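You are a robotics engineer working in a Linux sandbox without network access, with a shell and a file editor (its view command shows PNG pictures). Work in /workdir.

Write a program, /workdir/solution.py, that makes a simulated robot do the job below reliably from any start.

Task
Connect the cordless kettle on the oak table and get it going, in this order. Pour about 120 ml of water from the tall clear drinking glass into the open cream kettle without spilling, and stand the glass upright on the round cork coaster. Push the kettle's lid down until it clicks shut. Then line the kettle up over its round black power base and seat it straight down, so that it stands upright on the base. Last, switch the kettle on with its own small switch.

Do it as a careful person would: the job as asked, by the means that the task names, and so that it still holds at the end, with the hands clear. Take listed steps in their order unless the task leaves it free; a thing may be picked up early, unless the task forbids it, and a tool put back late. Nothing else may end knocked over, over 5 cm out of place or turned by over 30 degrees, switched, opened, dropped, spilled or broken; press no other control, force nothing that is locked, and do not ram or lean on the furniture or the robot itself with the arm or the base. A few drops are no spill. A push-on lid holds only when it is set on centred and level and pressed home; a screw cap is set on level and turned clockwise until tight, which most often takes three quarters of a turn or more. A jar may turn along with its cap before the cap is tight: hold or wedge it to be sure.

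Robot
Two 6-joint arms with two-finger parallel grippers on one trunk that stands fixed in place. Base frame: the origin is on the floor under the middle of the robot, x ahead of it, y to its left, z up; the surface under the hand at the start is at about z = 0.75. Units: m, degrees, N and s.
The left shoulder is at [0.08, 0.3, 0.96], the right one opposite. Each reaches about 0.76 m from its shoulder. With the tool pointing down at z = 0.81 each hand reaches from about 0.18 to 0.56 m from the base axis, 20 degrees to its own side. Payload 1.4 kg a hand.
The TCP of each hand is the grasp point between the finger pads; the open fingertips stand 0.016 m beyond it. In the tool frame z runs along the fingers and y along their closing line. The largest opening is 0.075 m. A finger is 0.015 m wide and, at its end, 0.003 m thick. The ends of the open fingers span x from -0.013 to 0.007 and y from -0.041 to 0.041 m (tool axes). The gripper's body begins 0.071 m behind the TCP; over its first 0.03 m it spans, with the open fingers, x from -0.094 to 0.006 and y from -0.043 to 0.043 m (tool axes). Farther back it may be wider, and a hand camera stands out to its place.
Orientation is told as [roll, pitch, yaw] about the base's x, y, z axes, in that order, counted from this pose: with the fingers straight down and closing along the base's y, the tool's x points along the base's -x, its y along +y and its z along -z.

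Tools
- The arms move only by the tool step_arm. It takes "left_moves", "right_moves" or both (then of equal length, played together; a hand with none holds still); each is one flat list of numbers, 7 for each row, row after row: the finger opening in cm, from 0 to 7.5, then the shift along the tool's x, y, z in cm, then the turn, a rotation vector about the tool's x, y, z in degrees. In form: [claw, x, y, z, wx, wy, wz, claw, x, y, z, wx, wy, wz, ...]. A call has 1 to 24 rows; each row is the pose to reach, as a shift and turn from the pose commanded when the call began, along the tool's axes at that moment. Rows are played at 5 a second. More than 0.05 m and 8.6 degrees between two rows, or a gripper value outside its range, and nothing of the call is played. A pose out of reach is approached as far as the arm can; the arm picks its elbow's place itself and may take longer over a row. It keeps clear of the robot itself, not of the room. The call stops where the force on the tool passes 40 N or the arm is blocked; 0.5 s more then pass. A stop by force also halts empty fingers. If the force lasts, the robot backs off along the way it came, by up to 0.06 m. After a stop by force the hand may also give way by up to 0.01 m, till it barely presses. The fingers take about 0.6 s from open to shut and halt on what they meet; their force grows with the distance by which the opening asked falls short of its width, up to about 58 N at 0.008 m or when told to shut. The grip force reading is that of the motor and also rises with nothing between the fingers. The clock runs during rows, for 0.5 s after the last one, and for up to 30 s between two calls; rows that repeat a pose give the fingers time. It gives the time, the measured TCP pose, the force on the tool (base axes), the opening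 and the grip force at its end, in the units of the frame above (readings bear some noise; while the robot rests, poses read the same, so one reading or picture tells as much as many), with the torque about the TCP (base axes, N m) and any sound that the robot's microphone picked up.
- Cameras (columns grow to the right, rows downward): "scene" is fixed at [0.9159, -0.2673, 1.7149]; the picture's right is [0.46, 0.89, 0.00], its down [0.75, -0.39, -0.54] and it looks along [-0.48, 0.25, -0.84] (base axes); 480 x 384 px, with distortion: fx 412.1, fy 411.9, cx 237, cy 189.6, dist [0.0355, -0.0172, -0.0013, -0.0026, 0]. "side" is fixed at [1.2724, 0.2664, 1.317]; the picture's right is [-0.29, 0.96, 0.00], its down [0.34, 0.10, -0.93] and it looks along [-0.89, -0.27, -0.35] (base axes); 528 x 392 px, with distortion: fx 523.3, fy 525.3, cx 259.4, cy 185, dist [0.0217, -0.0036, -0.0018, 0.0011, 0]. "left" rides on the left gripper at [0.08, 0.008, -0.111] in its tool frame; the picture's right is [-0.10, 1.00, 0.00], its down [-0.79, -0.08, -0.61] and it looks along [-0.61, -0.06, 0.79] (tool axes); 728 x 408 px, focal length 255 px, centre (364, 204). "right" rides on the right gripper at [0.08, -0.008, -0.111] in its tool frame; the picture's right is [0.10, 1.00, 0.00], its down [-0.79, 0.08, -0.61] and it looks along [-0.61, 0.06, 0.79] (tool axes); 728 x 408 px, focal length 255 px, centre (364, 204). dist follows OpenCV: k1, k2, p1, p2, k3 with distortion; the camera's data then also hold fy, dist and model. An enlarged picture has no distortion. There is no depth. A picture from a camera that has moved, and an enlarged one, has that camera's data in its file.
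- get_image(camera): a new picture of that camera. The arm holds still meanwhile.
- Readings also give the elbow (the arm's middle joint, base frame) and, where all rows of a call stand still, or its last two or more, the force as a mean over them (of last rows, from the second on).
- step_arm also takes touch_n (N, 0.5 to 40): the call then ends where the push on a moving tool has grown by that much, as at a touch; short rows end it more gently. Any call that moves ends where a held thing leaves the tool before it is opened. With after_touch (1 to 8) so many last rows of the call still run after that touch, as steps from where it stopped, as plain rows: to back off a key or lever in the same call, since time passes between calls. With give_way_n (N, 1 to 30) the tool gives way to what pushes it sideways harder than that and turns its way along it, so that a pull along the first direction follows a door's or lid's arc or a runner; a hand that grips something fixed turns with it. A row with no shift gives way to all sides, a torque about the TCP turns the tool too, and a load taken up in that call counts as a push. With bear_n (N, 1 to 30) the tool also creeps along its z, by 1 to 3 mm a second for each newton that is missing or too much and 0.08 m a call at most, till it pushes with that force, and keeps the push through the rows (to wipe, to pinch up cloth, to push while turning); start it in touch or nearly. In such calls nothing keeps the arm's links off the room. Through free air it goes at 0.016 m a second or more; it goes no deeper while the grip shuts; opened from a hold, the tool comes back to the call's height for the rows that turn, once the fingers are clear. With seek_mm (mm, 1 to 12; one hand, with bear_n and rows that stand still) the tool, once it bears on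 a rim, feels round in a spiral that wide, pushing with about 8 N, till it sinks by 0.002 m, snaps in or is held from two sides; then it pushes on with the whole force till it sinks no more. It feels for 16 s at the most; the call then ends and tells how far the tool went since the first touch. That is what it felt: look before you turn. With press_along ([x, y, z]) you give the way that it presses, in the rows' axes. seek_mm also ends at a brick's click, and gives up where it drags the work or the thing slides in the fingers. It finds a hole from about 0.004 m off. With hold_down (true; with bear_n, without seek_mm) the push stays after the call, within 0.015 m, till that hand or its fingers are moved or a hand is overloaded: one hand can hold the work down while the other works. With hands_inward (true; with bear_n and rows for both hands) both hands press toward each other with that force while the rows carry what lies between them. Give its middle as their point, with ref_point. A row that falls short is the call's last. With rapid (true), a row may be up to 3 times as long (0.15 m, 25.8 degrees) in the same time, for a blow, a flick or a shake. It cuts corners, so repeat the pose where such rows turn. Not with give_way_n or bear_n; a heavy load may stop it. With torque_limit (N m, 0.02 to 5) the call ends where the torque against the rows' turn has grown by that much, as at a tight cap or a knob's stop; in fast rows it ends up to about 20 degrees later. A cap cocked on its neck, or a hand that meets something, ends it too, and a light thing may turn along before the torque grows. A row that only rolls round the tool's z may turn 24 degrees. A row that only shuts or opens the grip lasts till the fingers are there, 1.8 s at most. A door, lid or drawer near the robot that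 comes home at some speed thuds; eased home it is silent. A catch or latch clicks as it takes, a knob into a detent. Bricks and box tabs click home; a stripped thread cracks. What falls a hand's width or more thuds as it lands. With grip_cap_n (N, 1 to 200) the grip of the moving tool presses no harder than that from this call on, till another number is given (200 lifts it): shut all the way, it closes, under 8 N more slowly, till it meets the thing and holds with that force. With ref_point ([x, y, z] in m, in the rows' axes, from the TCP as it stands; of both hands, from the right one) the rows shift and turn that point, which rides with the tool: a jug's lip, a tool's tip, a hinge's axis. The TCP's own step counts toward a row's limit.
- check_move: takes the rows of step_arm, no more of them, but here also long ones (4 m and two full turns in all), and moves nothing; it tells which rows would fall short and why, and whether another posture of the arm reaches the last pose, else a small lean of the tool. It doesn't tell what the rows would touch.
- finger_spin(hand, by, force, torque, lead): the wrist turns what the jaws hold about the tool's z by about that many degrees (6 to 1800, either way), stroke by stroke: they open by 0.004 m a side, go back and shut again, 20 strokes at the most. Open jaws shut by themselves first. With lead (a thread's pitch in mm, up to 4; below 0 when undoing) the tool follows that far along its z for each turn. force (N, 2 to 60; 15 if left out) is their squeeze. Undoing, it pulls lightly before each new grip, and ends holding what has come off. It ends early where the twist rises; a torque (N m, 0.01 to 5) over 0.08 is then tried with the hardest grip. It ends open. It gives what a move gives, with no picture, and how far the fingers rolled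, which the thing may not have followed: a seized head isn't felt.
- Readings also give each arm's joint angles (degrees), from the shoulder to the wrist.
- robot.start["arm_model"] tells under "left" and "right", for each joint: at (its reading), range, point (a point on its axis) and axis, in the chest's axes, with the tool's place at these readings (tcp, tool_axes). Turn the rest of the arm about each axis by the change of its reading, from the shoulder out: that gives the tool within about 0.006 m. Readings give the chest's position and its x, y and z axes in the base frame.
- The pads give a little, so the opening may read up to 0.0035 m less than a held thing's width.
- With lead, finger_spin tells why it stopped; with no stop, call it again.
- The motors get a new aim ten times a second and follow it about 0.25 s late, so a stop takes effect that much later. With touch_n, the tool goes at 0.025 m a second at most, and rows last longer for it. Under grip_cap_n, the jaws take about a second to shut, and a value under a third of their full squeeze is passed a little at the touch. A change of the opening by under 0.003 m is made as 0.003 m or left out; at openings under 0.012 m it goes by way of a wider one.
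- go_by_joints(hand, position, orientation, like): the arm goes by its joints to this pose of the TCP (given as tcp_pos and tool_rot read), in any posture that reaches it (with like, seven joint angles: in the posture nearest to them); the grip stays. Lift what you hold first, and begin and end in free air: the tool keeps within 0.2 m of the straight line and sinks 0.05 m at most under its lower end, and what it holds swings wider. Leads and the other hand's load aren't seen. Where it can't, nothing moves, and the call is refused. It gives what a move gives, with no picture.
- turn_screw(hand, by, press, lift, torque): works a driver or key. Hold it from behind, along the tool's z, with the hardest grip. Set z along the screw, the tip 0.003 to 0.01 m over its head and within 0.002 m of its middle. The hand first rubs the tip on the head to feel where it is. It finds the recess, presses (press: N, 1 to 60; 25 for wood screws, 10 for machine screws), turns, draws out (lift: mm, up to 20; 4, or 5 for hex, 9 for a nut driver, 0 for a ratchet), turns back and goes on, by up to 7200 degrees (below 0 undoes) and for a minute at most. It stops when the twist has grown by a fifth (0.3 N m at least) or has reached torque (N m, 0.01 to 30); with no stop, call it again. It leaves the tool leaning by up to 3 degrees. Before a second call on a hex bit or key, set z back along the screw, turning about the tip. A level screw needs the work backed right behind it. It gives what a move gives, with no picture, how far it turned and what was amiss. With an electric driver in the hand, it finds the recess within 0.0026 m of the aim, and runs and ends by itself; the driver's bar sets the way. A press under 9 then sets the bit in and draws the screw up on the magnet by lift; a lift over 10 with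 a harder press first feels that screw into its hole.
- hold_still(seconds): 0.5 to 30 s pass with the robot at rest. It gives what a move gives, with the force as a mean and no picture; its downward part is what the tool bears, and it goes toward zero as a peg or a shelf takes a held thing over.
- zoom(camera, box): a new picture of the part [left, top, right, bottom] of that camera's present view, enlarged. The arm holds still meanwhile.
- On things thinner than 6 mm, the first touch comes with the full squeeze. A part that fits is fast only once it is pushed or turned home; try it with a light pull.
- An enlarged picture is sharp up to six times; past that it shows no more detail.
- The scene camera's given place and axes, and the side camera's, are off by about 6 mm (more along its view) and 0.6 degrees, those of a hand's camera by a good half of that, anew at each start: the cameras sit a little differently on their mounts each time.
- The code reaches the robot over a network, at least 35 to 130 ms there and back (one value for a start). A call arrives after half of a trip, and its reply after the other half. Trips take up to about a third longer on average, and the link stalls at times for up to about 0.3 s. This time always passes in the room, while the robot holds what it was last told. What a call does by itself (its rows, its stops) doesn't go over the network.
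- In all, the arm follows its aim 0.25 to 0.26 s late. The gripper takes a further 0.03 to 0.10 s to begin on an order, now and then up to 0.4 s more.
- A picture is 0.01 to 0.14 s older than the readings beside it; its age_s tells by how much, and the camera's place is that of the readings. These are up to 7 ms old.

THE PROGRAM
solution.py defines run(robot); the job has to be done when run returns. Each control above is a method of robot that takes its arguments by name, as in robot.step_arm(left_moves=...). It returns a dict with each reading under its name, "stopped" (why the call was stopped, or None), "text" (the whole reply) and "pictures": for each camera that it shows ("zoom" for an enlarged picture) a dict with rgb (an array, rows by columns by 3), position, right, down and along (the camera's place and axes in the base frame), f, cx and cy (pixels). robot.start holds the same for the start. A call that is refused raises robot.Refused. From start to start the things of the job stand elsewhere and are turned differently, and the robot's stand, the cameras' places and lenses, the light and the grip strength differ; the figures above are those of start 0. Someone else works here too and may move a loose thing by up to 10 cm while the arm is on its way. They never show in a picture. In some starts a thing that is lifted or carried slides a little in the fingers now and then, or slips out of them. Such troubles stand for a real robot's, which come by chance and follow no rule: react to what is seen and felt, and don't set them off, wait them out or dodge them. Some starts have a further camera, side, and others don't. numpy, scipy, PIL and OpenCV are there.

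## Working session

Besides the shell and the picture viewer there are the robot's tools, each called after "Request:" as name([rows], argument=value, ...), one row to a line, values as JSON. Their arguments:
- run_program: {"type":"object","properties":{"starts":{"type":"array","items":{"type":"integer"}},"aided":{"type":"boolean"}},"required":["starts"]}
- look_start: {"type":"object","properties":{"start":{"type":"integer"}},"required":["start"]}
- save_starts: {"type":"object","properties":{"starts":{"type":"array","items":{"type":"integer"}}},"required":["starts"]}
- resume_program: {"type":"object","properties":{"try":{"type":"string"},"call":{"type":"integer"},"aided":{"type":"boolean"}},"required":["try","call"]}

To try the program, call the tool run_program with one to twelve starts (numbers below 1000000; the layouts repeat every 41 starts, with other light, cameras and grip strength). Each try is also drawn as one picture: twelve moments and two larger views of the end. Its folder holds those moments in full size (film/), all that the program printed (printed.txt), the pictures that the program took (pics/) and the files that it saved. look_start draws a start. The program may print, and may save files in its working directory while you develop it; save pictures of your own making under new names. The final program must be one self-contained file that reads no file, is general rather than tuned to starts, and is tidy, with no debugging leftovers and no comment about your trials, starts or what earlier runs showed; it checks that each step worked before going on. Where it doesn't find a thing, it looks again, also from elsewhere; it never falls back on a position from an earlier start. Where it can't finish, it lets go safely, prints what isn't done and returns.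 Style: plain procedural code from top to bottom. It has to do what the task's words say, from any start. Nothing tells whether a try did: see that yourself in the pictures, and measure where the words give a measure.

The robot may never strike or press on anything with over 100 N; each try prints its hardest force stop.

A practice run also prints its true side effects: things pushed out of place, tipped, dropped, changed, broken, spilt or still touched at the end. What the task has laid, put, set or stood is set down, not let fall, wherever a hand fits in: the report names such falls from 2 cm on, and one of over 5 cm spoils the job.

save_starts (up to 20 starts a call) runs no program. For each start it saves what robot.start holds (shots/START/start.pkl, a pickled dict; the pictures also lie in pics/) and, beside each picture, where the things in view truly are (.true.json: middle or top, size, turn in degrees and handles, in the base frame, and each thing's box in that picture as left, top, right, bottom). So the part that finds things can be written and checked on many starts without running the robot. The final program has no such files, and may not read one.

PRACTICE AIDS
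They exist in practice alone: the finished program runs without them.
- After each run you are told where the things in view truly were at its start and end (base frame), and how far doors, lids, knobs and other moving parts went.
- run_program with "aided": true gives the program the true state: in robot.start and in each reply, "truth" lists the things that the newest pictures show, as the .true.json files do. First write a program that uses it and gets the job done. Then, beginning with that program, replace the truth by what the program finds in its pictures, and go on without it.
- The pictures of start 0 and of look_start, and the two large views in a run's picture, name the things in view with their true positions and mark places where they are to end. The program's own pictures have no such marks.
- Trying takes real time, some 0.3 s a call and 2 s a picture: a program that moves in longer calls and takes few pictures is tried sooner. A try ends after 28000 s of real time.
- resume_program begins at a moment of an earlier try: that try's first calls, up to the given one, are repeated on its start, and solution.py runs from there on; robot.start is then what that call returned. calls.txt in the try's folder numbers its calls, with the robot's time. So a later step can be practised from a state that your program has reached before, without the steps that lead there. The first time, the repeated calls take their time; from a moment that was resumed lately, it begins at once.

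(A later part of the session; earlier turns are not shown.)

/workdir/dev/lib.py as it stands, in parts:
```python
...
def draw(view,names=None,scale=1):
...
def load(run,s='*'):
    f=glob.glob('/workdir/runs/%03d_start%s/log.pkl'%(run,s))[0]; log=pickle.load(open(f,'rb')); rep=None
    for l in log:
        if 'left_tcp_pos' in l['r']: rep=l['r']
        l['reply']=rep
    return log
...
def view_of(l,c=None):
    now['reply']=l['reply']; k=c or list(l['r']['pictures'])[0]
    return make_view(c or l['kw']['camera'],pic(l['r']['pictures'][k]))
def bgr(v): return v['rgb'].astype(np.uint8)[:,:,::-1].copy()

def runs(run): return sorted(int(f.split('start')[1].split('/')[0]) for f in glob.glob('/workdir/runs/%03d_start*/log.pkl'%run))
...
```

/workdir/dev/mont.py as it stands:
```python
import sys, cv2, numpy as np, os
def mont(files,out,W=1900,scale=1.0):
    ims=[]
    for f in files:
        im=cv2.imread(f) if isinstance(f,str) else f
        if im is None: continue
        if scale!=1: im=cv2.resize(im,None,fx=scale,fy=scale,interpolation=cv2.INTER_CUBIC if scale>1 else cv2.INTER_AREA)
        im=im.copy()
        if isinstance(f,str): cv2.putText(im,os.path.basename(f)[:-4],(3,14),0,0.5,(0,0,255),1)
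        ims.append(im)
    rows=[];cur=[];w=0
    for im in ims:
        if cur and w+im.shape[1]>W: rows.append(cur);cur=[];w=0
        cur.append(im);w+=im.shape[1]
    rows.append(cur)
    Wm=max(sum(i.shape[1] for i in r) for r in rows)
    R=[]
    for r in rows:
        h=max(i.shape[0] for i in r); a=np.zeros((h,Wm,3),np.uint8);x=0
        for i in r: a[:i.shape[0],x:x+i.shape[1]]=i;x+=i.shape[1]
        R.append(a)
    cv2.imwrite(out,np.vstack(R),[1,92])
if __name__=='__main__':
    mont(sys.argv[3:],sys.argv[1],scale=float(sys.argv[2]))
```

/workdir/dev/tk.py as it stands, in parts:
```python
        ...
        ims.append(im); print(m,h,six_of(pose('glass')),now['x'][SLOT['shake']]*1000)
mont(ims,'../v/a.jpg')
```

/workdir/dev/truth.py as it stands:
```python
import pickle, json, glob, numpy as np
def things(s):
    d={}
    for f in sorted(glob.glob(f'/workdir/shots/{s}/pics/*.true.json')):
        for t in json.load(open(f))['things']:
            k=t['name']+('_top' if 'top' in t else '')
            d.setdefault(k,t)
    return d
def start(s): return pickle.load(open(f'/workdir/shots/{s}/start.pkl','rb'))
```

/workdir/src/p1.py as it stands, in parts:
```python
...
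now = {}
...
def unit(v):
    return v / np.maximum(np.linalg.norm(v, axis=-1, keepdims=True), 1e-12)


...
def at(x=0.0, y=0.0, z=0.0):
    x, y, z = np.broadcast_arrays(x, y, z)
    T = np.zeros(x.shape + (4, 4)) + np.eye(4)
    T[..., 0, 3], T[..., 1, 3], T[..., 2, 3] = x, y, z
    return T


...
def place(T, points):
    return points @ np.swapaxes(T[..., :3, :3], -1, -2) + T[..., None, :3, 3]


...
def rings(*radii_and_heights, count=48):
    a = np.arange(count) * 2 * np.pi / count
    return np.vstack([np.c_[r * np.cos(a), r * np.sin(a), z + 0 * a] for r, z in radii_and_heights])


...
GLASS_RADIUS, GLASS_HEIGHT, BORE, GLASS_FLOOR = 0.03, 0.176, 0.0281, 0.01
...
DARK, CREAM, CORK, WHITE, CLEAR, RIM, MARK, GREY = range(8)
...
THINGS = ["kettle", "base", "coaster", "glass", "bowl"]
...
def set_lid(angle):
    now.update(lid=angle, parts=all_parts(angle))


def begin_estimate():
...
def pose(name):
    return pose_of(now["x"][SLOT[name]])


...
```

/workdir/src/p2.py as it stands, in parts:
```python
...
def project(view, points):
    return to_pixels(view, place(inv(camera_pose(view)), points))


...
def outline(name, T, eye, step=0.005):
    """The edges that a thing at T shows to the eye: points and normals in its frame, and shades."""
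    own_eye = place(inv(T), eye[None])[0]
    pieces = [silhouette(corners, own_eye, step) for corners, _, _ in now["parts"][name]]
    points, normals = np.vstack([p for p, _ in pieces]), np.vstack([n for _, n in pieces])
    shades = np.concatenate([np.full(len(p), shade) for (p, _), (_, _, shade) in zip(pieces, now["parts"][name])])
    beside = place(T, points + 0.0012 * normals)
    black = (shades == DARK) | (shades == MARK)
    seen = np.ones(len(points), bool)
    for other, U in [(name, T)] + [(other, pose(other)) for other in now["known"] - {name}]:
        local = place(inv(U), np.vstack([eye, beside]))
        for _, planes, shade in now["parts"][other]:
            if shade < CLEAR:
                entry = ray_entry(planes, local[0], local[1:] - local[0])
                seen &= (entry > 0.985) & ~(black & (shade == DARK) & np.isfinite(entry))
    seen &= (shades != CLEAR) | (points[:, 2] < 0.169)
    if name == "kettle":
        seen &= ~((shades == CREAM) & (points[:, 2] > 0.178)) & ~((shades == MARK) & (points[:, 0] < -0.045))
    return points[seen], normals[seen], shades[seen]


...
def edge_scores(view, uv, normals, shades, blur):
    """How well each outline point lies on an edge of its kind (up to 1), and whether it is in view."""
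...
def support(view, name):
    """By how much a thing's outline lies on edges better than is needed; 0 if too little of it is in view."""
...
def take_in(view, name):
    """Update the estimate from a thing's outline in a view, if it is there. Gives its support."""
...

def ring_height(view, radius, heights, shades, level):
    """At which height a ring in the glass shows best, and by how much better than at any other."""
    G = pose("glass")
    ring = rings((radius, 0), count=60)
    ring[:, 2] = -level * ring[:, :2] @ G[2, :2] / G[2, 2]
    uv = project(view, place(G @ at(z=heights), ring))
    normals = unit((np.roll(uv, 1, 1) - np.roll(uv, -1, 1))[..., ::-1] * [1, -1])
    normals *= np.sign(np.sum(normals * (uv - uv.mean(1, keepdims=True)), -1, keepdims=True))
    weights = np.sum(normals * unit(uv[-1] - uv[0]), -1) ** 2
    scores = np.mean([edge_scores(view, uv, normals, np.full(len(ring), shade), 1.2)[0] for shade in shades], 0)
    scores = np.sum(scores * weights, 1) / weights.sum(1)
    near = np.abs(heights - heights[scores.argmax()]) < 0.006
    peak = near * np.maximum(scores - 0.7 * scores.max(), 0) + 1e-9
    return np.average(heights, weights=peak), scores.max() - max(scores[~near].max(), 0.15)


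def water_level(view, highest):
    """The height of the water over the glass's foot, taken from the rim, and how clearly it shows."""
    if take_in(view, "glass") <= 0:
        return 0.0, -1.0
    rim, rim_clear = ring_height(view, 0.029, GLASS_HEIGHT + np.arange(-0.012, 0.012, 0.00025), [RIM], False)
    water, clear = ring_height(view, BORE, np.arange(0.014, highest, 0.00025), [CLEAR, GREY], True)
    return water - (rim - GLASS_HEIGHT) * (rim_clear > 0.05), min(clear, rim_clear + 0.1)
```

```bash
cd /workdir; grep -v "learn_trim\|carry W" runs/017_start4/trace.txt | cut -c1-190 | head -75
```

```text
#17 14s find kettle True sc:0.27 sc:0.28 le:0.24 ri:0.27 ri:0.34 si:0.19 si:0.20 est [ 0.491 -0.01   0.75 ] y10 t0.0 | true err [-4. -2.] foot 0.750 y10 t0.0 age 0
#17 14s find base True sc:0.49 sc:0.29 le:0.24 ri:0.42 ri:0.50 si:0.45 si:0.45 est [0.487 0.345 0.75 ] y-0 t0.0 | true err [-4. -3.] foot 0.750 y58 t0.0 age 0
#17 14s find coaster True sc:0.38 sc:0.00 le:0.00 ri:0.44 ri:0.43 si:0.38 si:0.00 est [ 0.665 -0.272  0.75 ] y-0 t0.0 | true err [-3. -1.] foot 0.750 y95 t0.0 age 0
#17 14s find bowl True sc:0.72 sc:0.00 le:0.13 ri:0.64 ri:0.66 si:0.43 si:0.00 est [ 0.478 -0.362  0.75 ] y0 t0.0 | true err [-2. -2.] foot 0.750 y90 t0.0 age 0
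#17 14s find glass True si:0.00 le:0.02 ri:-0.20 ri:-0.05 sc:0.45 sc:0.49 si:0.09 si:0.12 est [ 0.566 -0.156  0.75 ] y0 t0.0 | true err [-2. -0.] foot 0.750 y10 t0.0 age 0
#20 34s observe kettle 0mm le:0.31 est [ 0.492 -0.009  0.75 ] y10 t0.0 | true err [-3. -2.] foot 0.750 y10 t0.0 age 0
#22 36s observe kettle 1mm le:0.23 est [ 0.492 -0.009  0.75 ] y10 t0.0 | true err [-3. -2.] foot 0.750 y10 t0.0 age 0
#27 38s find kettle True ri:0.42 le:-0.30 sc:0.04 si:-0.28 le:-0.00 sc:0.25 si:0.20 ri:0.31 est [ 0.492 -0.009  0.75 ] y10 t0.0 | true err [-3. -2.] foot 0.750 y10 t0.0 age 0
#27 38s observe kettle 1mm le:-0.00 sc:0.25 si:0.20 ri:0.31 sc:0.25 est [ 0.492 -0.009  0.75 ] y10 t0.0 | true err [-3. -2.] foot 0.750 y10 t0.0 age 0
#29 54s grasp RAISED RuntimeError('the fingers have missed the kettle') 
#32 58s let_go 
#44 66s find kettle True le:0.26 ri:0.29 ri:0.33 sc:0.27 sc:0.28 si:0.22 si:0.23 est [ 0.49  -0.009  0.75 ] y12 t0.0 | true err [-4. -2.] foot 0.750 y11 t0.0 age 0
#44 66s find base True le:0.27 ri:0.42 ri:0.49 sc:0.48 sc:0.29 si:0.45 si:0.45 est [0.488 0.346 0.75 ] y-0 t0.0 | true err [-3. -2.] foot 0.750 y58 t0.0 age 0
#44 66s find coaster True le:0.00 ri:0.45 ri:0.45 sc:0.39 sc:0.00 si:0.32 si:0.00 est [ 0.666 -0.271  0.75 ] y-0 t0.0 | true err [-2.  0.] foot 0.750 y95 t0.0 age 0
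#44 66s find glass True si:0.00 le:-0.12 ri:-0.20 ri:-0.01 sc:0.49 sc:0.49 si:0.09 si:0.12 est [ 0.566 -0.156  0.75 ] y0 t0.0 | true err [-2. -0.] foot 0.750 y10 t0.0 age 0
#47 79s observe kettle 0mm le:0.29 est [ 0.489 -0.009  0.75 ] y11 t0.0 | true err [-4. -2.] foot 0.750 y11 t0.0 age 0
#49 80s observe kettle 0mm le:0.25 est [ 0.49  -0.009  0.75 ] y12 t0.0 | true err [-3. -2.] foot 0.750 y11 t0.0 age 0
#54 82s find kettle True ri:0.42 le:-0.29 sc:0.05 si:-0.27 le:-0.02 sc:0.25 si:0.20 ri:0.32 est [ 0.49  -0.009  0.75 ] y12 t0.0 | true err [-4. -2.] foot 0.750 y11 t0.0 age 0
#54 82s observe kettle 0mm le:-0.01 sc:0.25 si:0.20 ri:0.32 sc:0.25 est [ 0.49  -0.009  0.75 ] y12 t0.0 | true err [-4. -2.] foot 0.750 y11 t0.0 age 0
#56 98s grasp RAISED RuntimeError('the fingers have missed the kettle') 
#59 102s let_go 
#71 110s find kettle True le:0.27 ri:0.32 ri:0.35 sc:0.29 sc:0.30 si:0.23 si:0.23 est [ 0.488 -0.008  0.75 ] y13 t0.0 | true err [-3. -1.] foot 0.750 y13 t0.0 age 0
#71 110s find base True le:0.28 ri:0.42 ri:0.49 sc:0.47 sc:0.30 si:0.44 si:0.43 est [0.488 0.346 0.75 ] y-0 t0.0 | true err [-3. -2.] foot 0.750 y58 t0.0 age 0
#71 110s find coaster True le:0.00 ri:0.43 ri:0.46 sc:0.40 sc:0.00 si:0.37 si:0.00 est [ 0.665 -0.272  0.75 ] y0 t0.0 | true err [-3. -1.] foot 0.750 y95 t0.0 age 0
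#71 110s find glass True si:0.00 le:-0.11 ri:-0.20 ri:-0.01 sc:0.49 sc:0.49 si:0.08 si:0.12 est [ 0.566 -0.156  0.75 ] y0 t0.0 | true err [-2. -0.] foot 0.750 y10 t0.0 age 0
#74 122s observe kettle 0mm le:0.31 est [ 0.488 -0.008  0.75 ] y13 t0.0 | true err [-3. -1.] foot 0.750 y13 t0.0 age 0
#76 123s observe kettle 0mm le:0.27 est [ 0.488 -0.008  0.75 ] y13 t0.0 | true err [-3. -1.] foot 0.750 y13 t0.0 age 0
#81 125s find kettle True ri:0.41 le:-0.29 sc:0.05 si:-0.28 le:-0.01 sc:0.27 si:0.20 ri:0.34 est [ 0.488 -0.008  0.75 ] y13 t0.0 | true err [-3. -2.] foot 0.750 y13 t0.0 age 0
#81 125s observe kettle 1mm le:-0.01 sc:0.27 si:0.20 ri:0.34 sc:0.27 est [ 0.488 -0.008  0.75 ] y13 t0.0 | true err [-3. -2.] foot 0.750 y13 t0.0 age 0
#83 142s grasp left kettle grip [-43. -37. 185.] down 38.8 roll -5.9 w 0.0094
#87 150s let_go 
#89 150s observe kettle 3mm le:0.38 ri:0.41 est [0.443 0.019 0.75 ] y77 t0.0 | true err [-2. -2.] foot 0.750 y76 t0.0 age 0
#94 164s observe glass 0mm ri:0.24 est [ 0.566 -0.156  0.75 ] y30 t0.0 | true err [-2. -0.] foot 0.750 y10 t0.0 age 0
#96 165s observe glass 0mm ri:0.28 est [ 0.566 -0.157  0.75 ] y30 t0.0 | true err [-2. -1.] foot 0.750 y10 t0.0 age 0
#98 167s observe glass 0mm ri:0.50 est [ 0.566 -0.157  0.75 ] y30 t0.0 | true err [-2. -1.] foot 0.750 y10 t0.0 age 0
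#100 170s grasp right glass grip [-0.  0. 97.] down 24.5 roll 0.3 w 0.0593
#105 178s observe_held ri:0.00 le:0.39 grip [-0.  0. 99.] down 24.5 roll 0.1 w 0.0593 est [ 0.486 -0.106  0.82 ] y63 t1.3 | true err [-2. -2.] foot 0.818 y43 t2.0 age 0
#105 178s water_level left 121.9 clear 0.01
#106 178s water_level scene 0.0 clear -1.00
#107 178s water_level side 13.4 clear 0.08
#108 178s water_level right 0.0 clear -1.00
#109 178s observe kettle 1mm le:0.27 est [0.443 0.019 0.75 ] y77 t0.0 | true err [-3. -1.] foot 0.750 y76 t0.0 age 0
#113 194s tip_glass [109.  -45.   90.5]
#116 197s observe_held ri:0.00 le:0.12 grip [-2.  0. 98.] down 23.5 roll 0.1 w 0.0590 est [ 0.49  -0.098  0.847] y65 t1.7 | true err [-0. -2.] foot 0.845 y44 t2.0 age 0
#116 197s water_level left 14.8 clear -0.01
#117 197s water_level scene 0.0 clear -1.00
#118 197s water_level side 15.4 clear 0.17
#119 197s observe kettle 0mm le:0.28 est [0.443 0.019 0.75 ] y77 t0.0 | true err [-3. -1.] foot 0.750 y76 t0.0 age 0
#123 212s tip_glass [109.  -45.   90.5]
#126 216s observe_held ri:0.00 le:0.12 grip [-2.  0. 97.] down 23.8 roll 0.1 w 0.0590 est [ 0.48  -0.106  0.822] y64 t1.1 | true err [-0. -1.] foot 0.820 y43 t1.0 age 0
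#126 216s water_level left 14.6 clear 0.02
#127 216s water_level scene 0.0 clear -1.00
#128 216s water_level side 15.5 clear 0.20
#129 216s observe kettle 0mm le:0.24 est [0.442 0.019 0.75 ] y77 t0.0 | true err [-4. -1.] foot 0.750 y76 t0.0 age 0
#133 231s tip_glass [102.  -35.   90.5]
#136 234s observe_held ri:0.00 le:0.40 grip [-2.  0. 97.] down 24.0 roll 0.1 w 0.0590 est [ 0.465 -0.111  0.823] y67 t1.5 | true err [ 0. -2.] foot 0.820 y46 t1.0 age 0
#136 234s water_level left 14.6 clear 0.13
#137 234s water_level scene 0.0 clear -1.00
#138 234s water_level side 15.5 clear 0.16
#139 234s observe kettle 0mm le:0.26 est [0.442 0.019 0.75 ] y77 t0.0 | true err [-4. -1.] foot 0.750 y76 t0.0 age 0
#143 249s tip_glass [102.  -35.   90.5]
#146 252s observe_held ri:0.00 le:0.41 grip [-3.  0. 97.] down 24.1 roll 0.1 w 0.0590 est [ 0.463 -0.111  0.824] y67 t1.7 | true err [ 0. -1.] foot 0.821 y46 t2.0 age 0
#146 252s water_level left 14.5 clear 0.13
#147 252s water_level scene 0.0 clear -1.00
#148 252s water_level side 15.3 clear 0.16
#149 252s observe kettle 0mm le:0.25 est [0.442 0.019 0.75 ] y77 t0.0 | true err [-4. -1.] foot 0.750 y76 t0.0 age 0
#153 267s tip_glass [102.  -35.   90.5]
#156 270s observe_held ri:0.00 le:0.41 grip [-3.  0. 97.] down 24.1 roll 0.1 w 0.0590 est [ 0.464 -0.111  0.822] y67 t1.8 | true err [-0. -1.] foot 0.819 y46 t2.0 age 0
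#156 270s water_level left 14.2 clear 0.15
#157 270s observe kettle 0mm le:0.24 est [0.442 0.019 0.75 ] y77 t0.0 | true err [-3. -1.] foot 0.750 y76 t0.0 age 0
#161 284s tip_glass [102.  -35.   90.5]
#164 288s observe_held ri:0.00 le:0.43 grip [-3.  0. 97.] down 24.1 roll 0.1 w 0.0590 est [ 0.462 -0.11   0.822] y67 t1.6 | true err [-0. -1.] foot 0.819 y46 t2.0 age 0
#164 288s water_level left 14.6 clear 0.15
#165 288s observe kettle 0mm le:0.26 est [0.443 0.019 0.75 ] y77 t0.0 | true err [-3. -1.] foot 0.750 y76 t0.0 age 0
#169 302s tip_glass [102.  -35.   90.5]
```

```bash
cd /workdir/dev; cat > show.py <<'E'
from lib import *
def restore(log,i,after=True):
    l=log[i]; now['reply']=l['reply']; begin_estimate(); st=l['state']
    now.update(x=st['x'].copy(),P=st['P'].copy(),known=set(st['known']),held=st.get('held'),shaken=None); set_lid(st['lid']); return view_of(l)
def shot(log,i,names,w=480,fit=True,plain=False):
    v=restore(log,i); m=[take_in(v,n) if fit else support(v,n) for n in names if n in now['known']]
    im=bgr(v) if plain else draw(v,[n for n in names if n in now['known']]); im=cv2.resize(im,None,fx=w/im.shape[1],fy=w/im.shape[1],interpolation=cv2.INTER_AREA)
    cv2.putText(im,'#%d %s %s'%(i,v['camera'],np.round(m,2)),(4,14),0,0.5,(0,255,255),1); return im
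if __name__=='__main__':
    ims=[]
    for a in sys.argv[2:]:
        r,s,names,calls=a.split(':'); log=load(int(r),s)
        ims+=[shot(log,int(i),[n for n in names.split(',') if n],int(sys.argv[1]),plain=not names) for i in calls.split(',')]
    mont(ims,'../v/a.jpg')
E
python show.py 490 17:2::47,48,49,50,59,60,61,62 17:4::105,107,116,118
```

```text
(no output)
```

View /workdir/v/a.jpg

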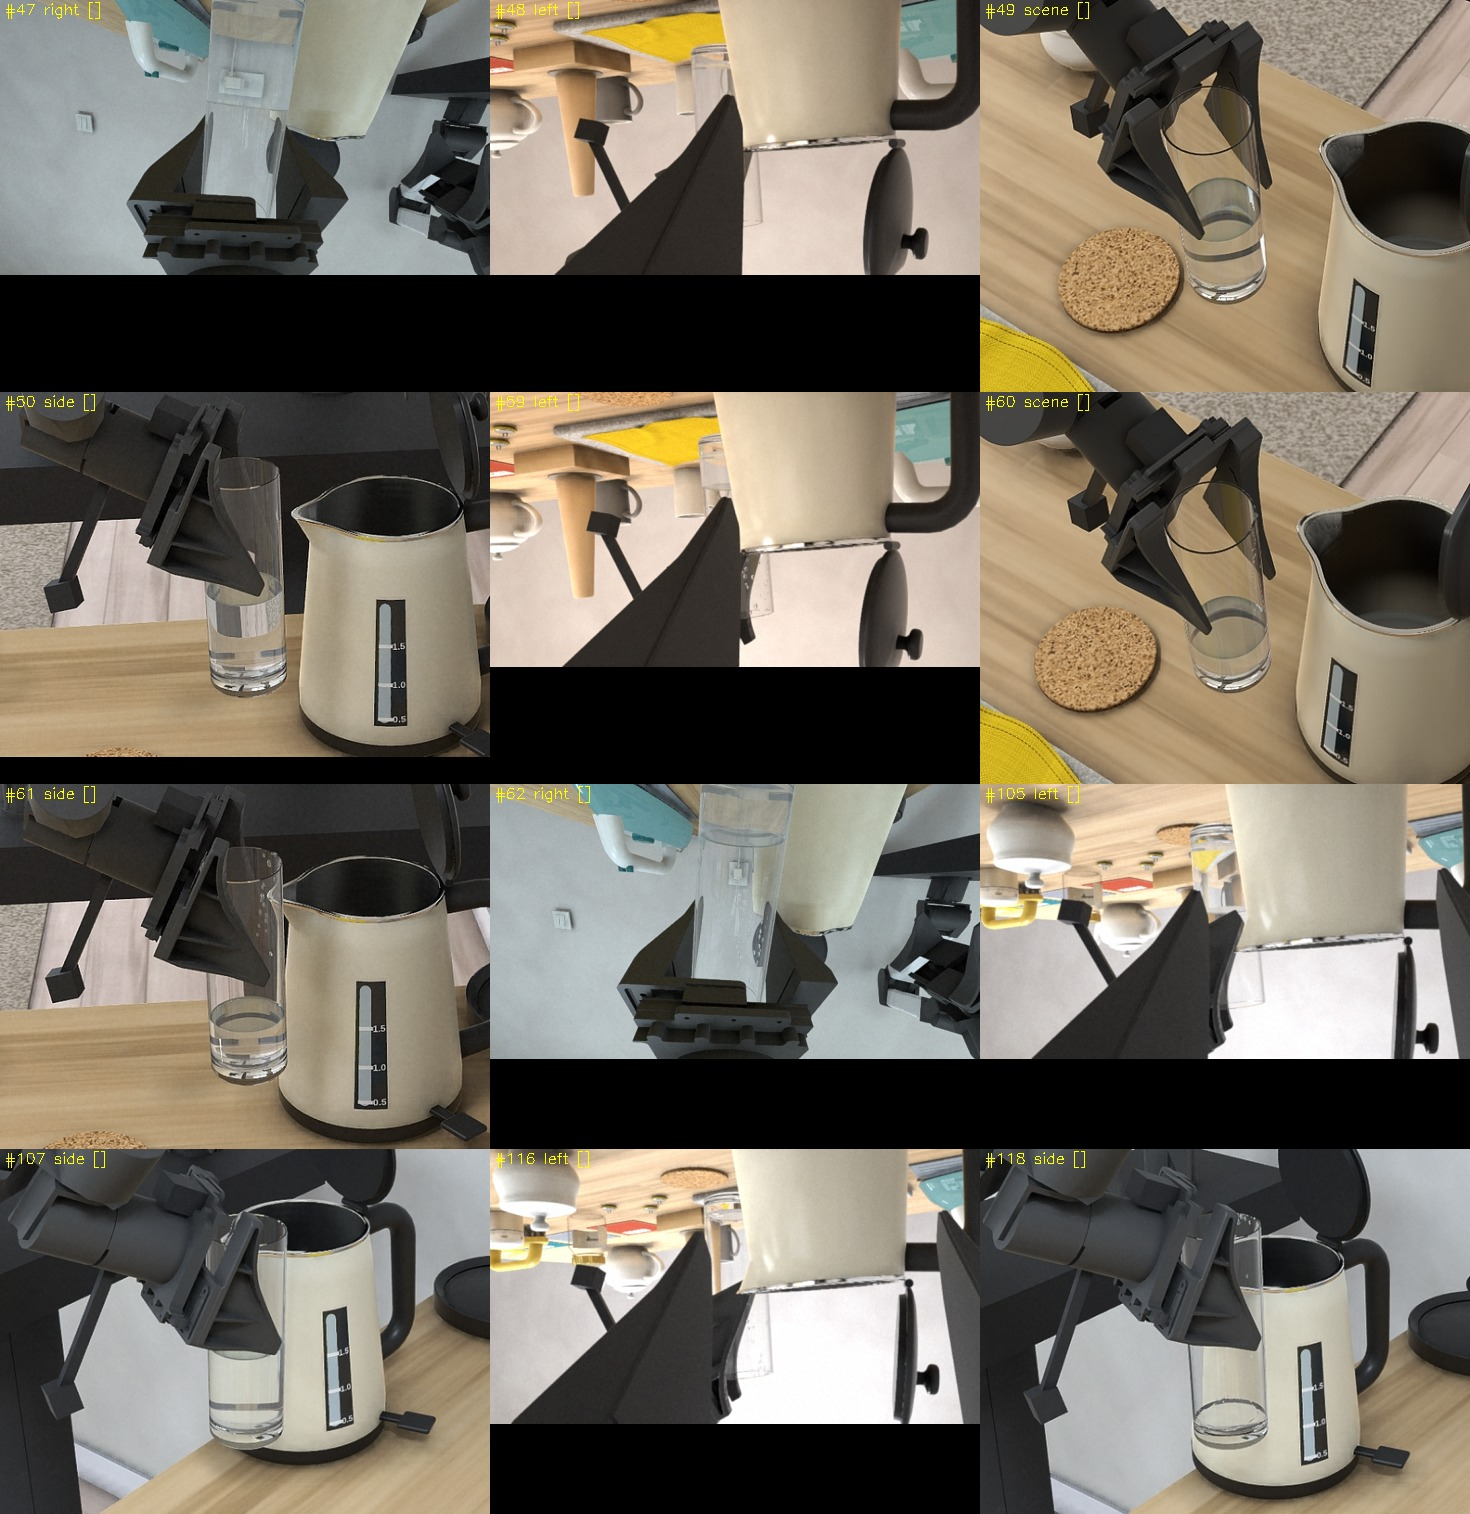

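```bash
cd /workdir; python - <<'E'
s=open('src/p2.py').read()
s=s.replace("            if shade < CLEAR:\n","            if shade < CLEAR or (shade == CLEAR and other != name):\n")
a=s.index('def ring_height(')
s=s[:a]+'''def ring_height(view, radius, heights, shades, level):
    """At which height a ring in the glass shows best, and by how much better than at any other."""
    G = pose("glass")
    ring = rings((radius, 0), count=60)
    ring[:, 2] = -level * ring[:, :2] @ G[2, :2] / G[2, 2]
    uv = project(view, place(G @ at(z=heights), ring))
    normals = unit((np.roll(uv, 1, 1) - np.roll(uv, -1, 1))[..., ::-1] * [1, -1])
    normals *= np.sign(np.sum(normals * (uv - uv.mean(1, keepdims=True)), -1, keepdims=True))
    weights = np.sum(normals * unit(uv[-1] - uv[0]), -1) ** 2
    scores, free = np.mean([edge_scores(view, uv, normals, np.full(len(ring), shade), 1.2) for shade in shades], 0)
    scores = np.sum(scores * weights, 1) / np.maximum(np.sum(free * weights, 1), 0.6 * weights.sum(1))
    near = np.abs(heights - heights[scores.argmax()]) < 0.006
    peak = near * np.maximum(scores - 0.7 * scores.max(), 0) + 1e-9
    return np.average(heights, weights=peak), scores.max() - np.max(scores[~near], initial=0.15)


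def water_level(view, lowest, highest):
    """The height of the water over the glass's foot, taken from the rim if that shows, and how clear it is."""
    if take_in(view, "glass") <= 0:
        return 0.0, -1.0
    rim, rim_clear = ring_height(view, 0.029, GLASS_HEIGHT + np.arange(-0.012, 0.012, 0.00025), [RIM], False)
    water, clear = ring_height(view, BORE, np.arange(lowest, highest, 0.00025), [CLEAR, GREY], True)
    return (water - rim + GLASS_HEIGHT, clear) if rim_clear > 0.1 else (water, 0.6 * clear)
'''
open('src/p2.py','w').write(s)
E
cd dev; cat > tj.py <<'E'
from lib import *
from show import restore
for s in runs(16):
    log=load(16,s); now['reply']=log[0]['r']; begin_estimate(); now['x'],now['P']=pickle.load(open('../v/sv%d.pkl'%s,'rb')); now['known']=set(THINGS)
    pl=[l for l in log[1:] if l['name']=='zoom']; out='%2d'%s
    for l in pl:
        v=view_of(l); [take_in(v,n) for n in ('kettle','coaster')]; h,c=water_level(v,0.05,0.13)
        if c>-1: out+=' | %s %.1f %.0f'%(v['camera'][:2],h*1000,c*100)
    print(out)
for s,I in ((2,(49,50,60,61,71,72,82,83)),(4,(106,107,117,118))):
    log=load(17,s); print([(i,np.round(water_level(restore(log,i),0.02,0.13),3)) for i in I])
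E
python tj.py
```

```text
 1 | si 81.0 2 | sc 76.2 16 | sc 75.9 9 | ri 77.8 42 | sc 76.1 16 | sc 75.8 9 | ri 78.6 19
 4 | si 78.4 20 | si 78.6 21 | sc 77.4 7 | sc 76.9 7 | sc 77.1 6 | sc 76.8 7 | ri 81.1 34
 5 | si 83.4 44 | si 83.3 45 | sc 85.1 6 | sc 87.5 7 | ri 83.3 21 | sc 85.1 7 | sc 87.5 7 | ri 84.4 29
 9 | sc 77.3 6 | sc 76.7 6 | si 81.1 30 | si 81.0 30 | ri 79.2 52 | sc 77.5 6 | sc 77.0 5 | ri 78.6 33
12 | si 80.9 32 | si 80.3 30 | sc 81.7 9 | ri 82.2 54 | sc 81.7 10 | ri 81.4 60
15 | sc 77.1 21 | sc 76.8 14 | si 92.1 1 | ri 81.0 65 | sc 77.0 21 | sc 76.7 13 | ri 80.2 61
17 | sc 74.5 16 | sc 74.3 12 | si 80.8 2 | si 85.4 0 | ri 78.8 55 | sc 74.5 17 | sc 74.3 12 | ri 79.1 56
19 | sc 73.9 4 | sc 89.9 -9 | si 77.8 36 | si 78.5 3 | ri 76.8 45 | sc 74.2 4 | sc 89.9 -9 | ri 77.1 50
20 | sc 77.6 11 | si 83.9 32 | ri 84.8 55 | sc 78.8 11 | ri 82.2 53
22 | si 81.9 11 | si 82.6 6 | sc 80.6 18 | sc 81.0 17 | ri 81.6 62 | sc 80.6 18 | sc 80.9 16 | ri 81.5 36
32 | si 81.2 22 | si 81.3 29 | sc 80.3 16 | ri 81.6 55 | sc 80.6 16 | ri 80.8 55
38 | sc 67.1 5 | sc 66.8 4 | si 79.5 3 | si 79.4 1 | ri 78.9 52 | sc 67.2 5 | sc 66.8 4 | ri 79.9 35
[(49, array([0.083, 0.202])), (50, array([0.081, 0.101])), (60, array([0.045, 0.03 ])), (61, array([0.047, 0.123])), (71, array([0.041, 0.043])), (72, array([0.043, 0.107])), (82, array([0.031, 0.055])), (83, array([0.033, 0.043]))]
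[(106, array([ 0., -1.])), (107, array([0.079, 0.11 ])), (117, array([ 0., -1.])), (118, array([ 0.042, -0.023]))]
```

```bash
cd /workdir && wc -l src/* && cat src/p1*
```

```text
  332 src/p1.py
  354 src/p2.py
  254 src/p3.py
  218 src/p4.py
  486 src/p5.py
 1644 total
"""Fill the kettle from the glass, shut its lid, seat it on its base and switch it on.

Lengths are in metres and angles in radians, unless a name or comment says otherwise.
Poses are 4 x 4 matrices in the base frame; most helpers take whole arrays of them.
"""
import cv2
import numpy as np
from scipy.sparse.csgraph import dijkstra
from scipy.spatial import ConvexHull
from scipy.spatial.transform import Rotation

DEG = np.pi / 180
TABLE = 0.75
HANDS = {"left": 1.0, "right": -1.0}

# What the program knows at the moment: the robot, its last reply and the estimates.
now = {}


# ---------------------------------------------------------------- geometry

def unit(v):
    return v / np.maximum(np.linalg.norm(v, axis=-1, keepdims=True), 1e-12)


def wrap(angle):
    return (angle + np.pi) % (2 * np.pi) - np.pi


def rot(axis, angle):
    angle = np.asarray(angle, float)
    i, j = (axis + 1) % 3, (axis + 2) % 3
    T = np.zeros(angle.shape + (4, 4)) + np.eye(4)
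    T[..., i, i] = T[..., j, j] = np.cos(angle)
    T[..., j, i], T[..., i, j] = np.sin(angle), -np.sin(angle)
    return T


def at(x=0.0, y=0.0, z=0.0):
    x, y, z = np.broadcast_arrays(x, y, z)
    T = np.zeros(x.shape + (4, 4)) + np.eye(4)
    T[..., 0, 3], T[..., 1, 3], T[..., 2, 3] = x, y, z
    return T


def pose_of(six):
    """Poses from x, y, z and the turns about x, y and z."""
    x, y, z, a, b, c = np.moveaxis(six, -1, 0)
    return at(x, y, z) @ rot(0, a) @ rot(1, b) @ rot(2, c)


def six_of(T):
    return np.r_[T[:3, 3], Rotation.from_matrix(T[:3, :3]).as_euler("XYZ")]


def inv(T):
    return np.linalg.inv(T)


def place(T, points):
    return points @ np.swapaxes(T[..., :3, :3], -1, -2) + T[..., None, :3, 3]


def pointing(heading, down):
    """Tool axes with the fingers along a heading, that far below level, closing sideways."""
    return rot(2, heading) @ rot(1, np.pi / 2 + np.asarray(down))


def yaw_of(T):
    return np.arctan2(T[..., 1, 0], T[..., 0, 0])


def tilt_of(T):
    return np.arccos(np.clip(T[..., 2, 2], -1, 1))


def apart(A, B):
    """The level distance between two poses."""
    return np.linalg.norm(A[..., :2, 3] - B[..., :2, 3], axis=-1)


def turn_between(A, B):
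    return Rotation.from_matrix(A[:3, :3].T @ B[:3, :3]).as_rotvec()


def line(A, B, step=0.02, angle=5 * DEG):
    """Evenly spaced poses after A, up to B."""
    turn, shift = turn_between(A, B), B[:3, 3] - A[:3, 3]
    count = int(max(np.linalg.norm(shift) / step, np.linalg.norm(turn) / angle)) + 1
    t = np.arange(1, count + 1)[:, None] / count
    poses = at(*(A[:3, 3] + t * shift).T)
    poses[:, :3, :3] = A[:3, :3] @ Rotation.from_rotvec(t * turn).as_matrix()
    return poses


def grid(*axes):
    """All combinations of the given values, as one flat array for each."""
    return [a.ravel() for a in np.meshgrid(*axes, indexing="ij")]


def rings(*radii_and_heights, count=48):
    a = np.arange(count) * 2 * np.pi / count
    return np.vstack([np.c_[r * np.cos(a), r * np.sin(a), z + 0 * a] for r, z in radii_and_heights])


# ---------------------------------------------------------------- the arms

UPPER_ARM, FOREARM, FOREARM_BEND, WRIST = 0.264, 0.25224, 13.76 * DEG, 0.074
WRIST_TO_TCP = at(0.0442, 0, 0.1664)
TCP_TO_TIP = at(z=0.016)
LOWEST = np.array([-120, -85, 28, -85, -83, -114]) * DEG
HIGHEST = np.array([120, 115, 171, 85, 83, 114]) * DEG
STIFFNESS = np.array([80, 80, 80, 10, 10, 10.0])  # N m per radian


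def arm_root(hand):
    return at(0.06, 0.3 * HANDS[hand], 0.96)


def links(hand, q):
    """Upper arm, forearm, wrist link and TCP for swing, lift, elbow, pitch, side and roll."""
    swing, lift, elbow, pitch, side, roll = np.moveaxis(q, -1, 0)
    upper = arm_root(hand) @ rot(2, swing) @ at(0.02) @ rot(1, lift)
    fore = upper @ at(z=UPPER_ARM) @ rot(1, elbow - FOREARM_BEND)
    wrist = fore @ at(z=FOREARM) @ rot(1, pitch + FOREARM_BEND)
    return upper, fore, wrist, wrist @ at(z=WRIST) @ rot(0, -side) @ rot(2, roll) @ WRIST_TO_TCP


def solve_arm(hand, T):
    """The elbow-up joint angles for a pose of the TCP; out of reach, the elbow is straight."""
    T = inv(arm_root(hand)) @ T @ inv(WRIST_TO_TCP)
    swing = np.arctan2(T[..., 1, 3], T[..., 0, 3])
    T = rot(2, -swing) @ T
    side = np.arcsin(np.clip(T[..., 1, 2], -1, 1))
    slope = np.arctan2(T[..., 0, 2], T[..., 2, 2])
    rest = rot(0, side) @ rot(1, -slope) @ T
    out, up = T[..., 0, 3] - 0.02 - WRIST * np.sin(slope), T[..., 2, 3] - WRIST * np.cos(slope)
    cosine = (out ** 2 + up ** 2 - UPPER_ARM ** 2 - FOREARM ** 2) / (2 * UPPER_ARM * FOREARM)
    bend = np.arccos(np.clip(cosine, -1, 1))
    lift = np.arctan2(out, up) - np.arctan2(FOREARM * np.sin(bend), UPPER_ARM + FOREARM * np.cos(bend))
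    elbow, roll = bend + FOREARM_BEND, np.arctan2(rest[..., 1, 0], rest[..., 0, 0])
    return np.stack([swing, lift, elbow, wrap(slope - lift - elbow), side, roll], -1)


def joint_room(q):
    return np.minimum(q - LOWEST, HIGHEST - q).min(-1)


def read_joints(hand):
    q, s = np.radians(now["reply"][hand + "_joint angles"]), HANDS[hand]
    return np.array([-s * q[0], q[1], q[3], q[4], s * (q[5] - np.pi / 2), -s * q[6]])


def read_opening(hand):
    return now["reply"][hand + "_grip_width"]


def sag_per_newton(hand, q, centre):
    """How far the soft joints give way to a weight that hangs at a point of the tool."""
    upper, fore, wrist, tool = links(hand, q)
    hub = wrist @ at(z=WRIST)
    weight = place(tool, centre[None])[..., 0, :]
    joints = [(upper, upper[..., :3, 1]), (fore, fore[..., :3, 1]), (wrist, wrist[..., :3, 1]),
              (hub, -wrist[..., :3, 0]), (hub, tool[..., :3, 2])]
    torques = [np.sum(axis * np.cross(weight - T[..., :3, 3], [0, 0, -1]), -1) for T, axis in joints]
    return np.stack([0 * torques[0]] + torques, -1) / STIFFNESS


# Balls (x, y, z, radius) that cover the gripper and the links, each in its own frame.
PALM = np.c_[np.array(grid(np.linspace(-0.091, 0.003, 5), np.linspace(-0.045, 0.045, 4), [-0.074, -0.095])).T,
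             np.full(40, 0.004)]
HAND_BACK = np.array([(-0.044, 0, z, 0.032) for z in (-0.12, -0.145, -0.17)]
                     + [(x, 0, -0.118, 0.008) for x in (0.01, 0.035, 0.06)] + [(0.087, 0, -0.119, 0.022)])
LINK_BALLS = [np.array([(0, 0, z, 0.05) for z in (0.03, 0.09, 0.15, 0.21, 0.264)]),
              np.array([(0, 0, z, 0.04) for z in (0.05, 0.1, 0.15, 0.2, 0.25)]),
              np.array([(0, 0, 0.04, 0.035), (-0.06, 0, 0.074, 0.035)])]
# Cuts through a finger: z, least x, greatest x, thickness.
FINGER_CUTS = [(0.016, -0.008, 0.006, 0.003), (0.0, -0.02, 0.008, 0.005), (-0.02, -0.033, 0.01, 0.01),
               (-0.04, -0.05, 0.012, 0.016), (-0.055, -0.07, 0.013, 0.02), (-0.067, -0.094, 0.014, 0.022)]
# The outline of a fingertip from the hand's camera: along its inner side, round its end and back.
FINGER_EDGE = np.array([(-0.029, 0, -0.021), (-0.0155, 0, 0.0045), (-0.0045, 0, 0.0155), (0.006, 0.0005, 0.016),
                        (0.006, 0.0023, 0.0158), (0.006, 0.0056, 0), (0.006, 0.0089, -0.015)])
CAMERA_SPOT = np.array([0.08, 0, -0.111])
WIDEST = 0.075


def finger_points(opening, side):
    return np.array([(x, side * (opening / 2 + y), z) for z, low, high, thick in FINGER_CUTS
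                     for x in np.linspace(low, high, int((high - low) / 0.03) + 2) for y in (0, thick)])


def arm_balls(hand, q):
    """Centres and radii of the balls that cover an arm, without its fingers."""
    groups = LINK_BALLS + [np.vstack([HAND_BACK, PALM])]
    centres = [place(stand(hand) @ T, balls[:, :3]) for T, balls in zip(links(hand, q), groups)]
    return np.concatenate(centres, -2), np.vstack(groups)[:, 3]


# ---------------------------------------------------------------- the things

# Each thing's origin is the middle of its foot. The kettle's x points to its handle.
GLASS_RADIUS, GLASS_HEIGHT, BORE, GLASS_FLOOR = 0.03, 0.176, 0.0281, 0.01
COASTER_HEIGHT = 0.006
BASE_RADIUS, BASE_SEAT, BASE_RIM = 0.0895, 0.017, 0.023
KETTLE_HEIGHT = 0.196
KETTLE_PROFILE = [(0.078, 0.0169), (0.078, 0.028), (0.0771, 0.04), (0.0724, 0.085), (0.0605, 0.19)]
HANDLE_PATH = np.array([(0.06, 0, 0.1782), (0.09, 0, 0.18), (0.105, 0, 0.1782), (0.1155, 0, 0.1695),
                        (0.1221, 0, 0.151), (0.1265, 0, 0.079), (0.1235, 0, 0.06), (0.114, 0, 0.0485),
                        (0.097, 0, 0.0418), (0.075, 0, 0.0372)])
HANDLE_RADIUS = 0.0112
LID_OPEN = 81.8 * DEG
SWITCH = rot(2, -60 * DEG) @ at(0.1124, 0, 0.0228)

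# How a part looks. Those from CLEAR on hide nothing; a mark is a dark spot, such as the open mouth.
DARK, CREAM, CORK, WHITE, CLEAR, RIM, MARK, GREY = range(8)


def lid_pose(angle):
    return at(0.062, 0, 0.199) @ rot(1, angle) @ at(-0.062, 0, -0.199)


def part(points, shade):
    """A convex part: its corners, its face planes and its shade."""
    planes = np.unique(ConvexHull(points, qhull_options="QJ").equations.round(4), axis=0)
    return points, planes, shade


def kettle_parts(lid):
    ball = HANDLE_RADIUS * rings(*[(np.cos(a), np.sin(a)) for a in np.arange(-3, 4) * 0.45], count=14)
    cover = rings((0.0585, 0.199), (0.0585, 0.2015), (0.0523, 0.1924))
    cover[:, 0] = np.maximum(cover[:, 0], -0.0419)
    knob = rings((0.01, 0.2173), (0.01, 0.2259), count=12) - [0.0129, 0, 0]
    paddle = np.array(grid([-0.0133, 0.0133], [-0.012, 0.012], [-0.0022, 0.0022])).T
    parts = [part(rings(*KETTLE_PROFILE), CREAM), part(rings((0.0775, 0.0024), (0.0785, 0.0169)), DARK),
             part(place(lid_pose(lid), cover), DARK), part(place(lid_pose(lid), knob), DARK),
             part(place(SWITCH, paddle), DARK)]
    parts += [part(np.vstack([a + ball, b + ball]), DARK) for a, b in zip(HANDLE_PATH, HANDLE_PATH[1:])]
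    return parts + [part(rings((0.055, 0.196), (0.055, 0.1962)), MARK)] * (lid > 0)


def all_parts(lid):
    bowl = rings((0.03, 0.0), (0.042, 0.018), (0.0445, 0.035), (0.04, 0.064), (0.025, 0.074), count=24)
    return {"kettle": kettle_parts(lid),
            "base": [part(rings((0.0902, 0.0026), (BASE_RADIUS, BASE_RIM)), DARK)],
            "coaster": [part(rings((0.05, 0.0005), (0.05, COASTER_HEIGHT)), CORK)],
            "glass": [part(rings((0.0295, 0.002), (0.0295, 0.17)), CLEAR),
                      part(rings((0.029, 0.1755), (0.029, GLASS_HEIGHT)), RIM)],
            "bowl": [part(bowl, WHITE)]}


# ---------------------------------------------------------------- the estimate

# One Gaussian estimate holds the errors of the arms (joint zeros, footing, camera mount), those
# of the fixed cameras, the error of the present picture alone, and the poses of the things.
THINGS = ["kettle", "base", "coaster", "glass", "bowl"]
SLOT = {"left": slice(0, 18), "right": slice(18, 36)}
SLOT.update({name: slice(36 + 6 * i, 42 + 6 * i) for i, name in enumerate(["scene", "side", "shake"] + THINGS)})
SIZE = SLOT[THINGS[-1]].stop


def spread(metres, degrees):
    return np.r_[np.broadcast_to(metres, 3), np.broadcast_to(degrees, 3) * DEG]


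def forget(name, value, sigma):
    """Replace one block of the estimate by a value that is only known that well."""
    slot = SLOT[name]
    now["x"][slot] = value
    now["P"][slot, :] = now["P"][:, slot] = 0
    now["P"][slot, slot] = np.diag(np.square(sigma) + 1e-12)


def loosen(name, sigma):
    now["P"] = now["P"].copy()
    now["P"][SLOT[name], SLOT[name]] += np.diag(np.square(sigma))


def set_lid(angle):
    now.update(lid=angle, parts=all_parts(angle))


def begin_estimate():
    now.update(x=np.zeros(SIZE), P=np.eye(SIZE) * 1e-12, known=set())
    set_lid(LID_OPEN)
    for hand in HANDS:
        forget(hand, 0, np.r_[np.array([1.2, 1.2, 1.2, 3, 3, 3]) * DEG, spread(0.007, 0.7), spread(0.003, 0.35)])
    for camera in ("scene", "side"):
        forget(camera, 0, spread([0.006, 0.006, 0.012], 0.5))


def stands_at(name, T, metres, degrees):
    """Note that a thing stands about at this place and heading, on the table or on what lies there."""
    six = np.array([T[0, 3], T[1, 3], TABLE, 0, 0, yaw_of(T)])
    sigma = spread([metres, metres, 0], [0, 0, degrees if name == "kettle" else 0])
    if name == "glass" and "coaster" in now["known"] and apart(T, pose("coaster")) < 0.045:
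        six[2] += COASTER_HEIGHT
    if name == "kettle" and "base" in now["known"] and apart(T, pose("base")) < 0.09:
        six[2] += BASE_SEAT + 0.002
        sigma += spread([0, 0, 0.003], [2.5, 2.5, 0])
    forget(name, six, sigma)
    now["known"].add(name)


def pose(name):
    return pose_of(now["x"][SLOT[name]])


def stand(hand, x=None):
    """The small pose by which the whole arm is out of place."""
    errors = (now["x"] if x is None else x)[..., SLOT[hand]]
    return arm_root(hand) @ pose_of(errors[..., 6:12]) @ inv(arm_root(hand))


def joint_zeros(hand):
    return now["x"][SLOT[hand]][:6]


def true_joints(hand):
    return read_joints(hand) + joint_zeros(hand)


def tool_at(hand, q):
    return stand(hand) @ links(hand, q)[3]


def joints_for(hand, T):
    return solve_arm(hand, inv(stand(hand)) @ T)


def tool_pose(hand):
    return tool_at(hand, true_joints(hand))
```

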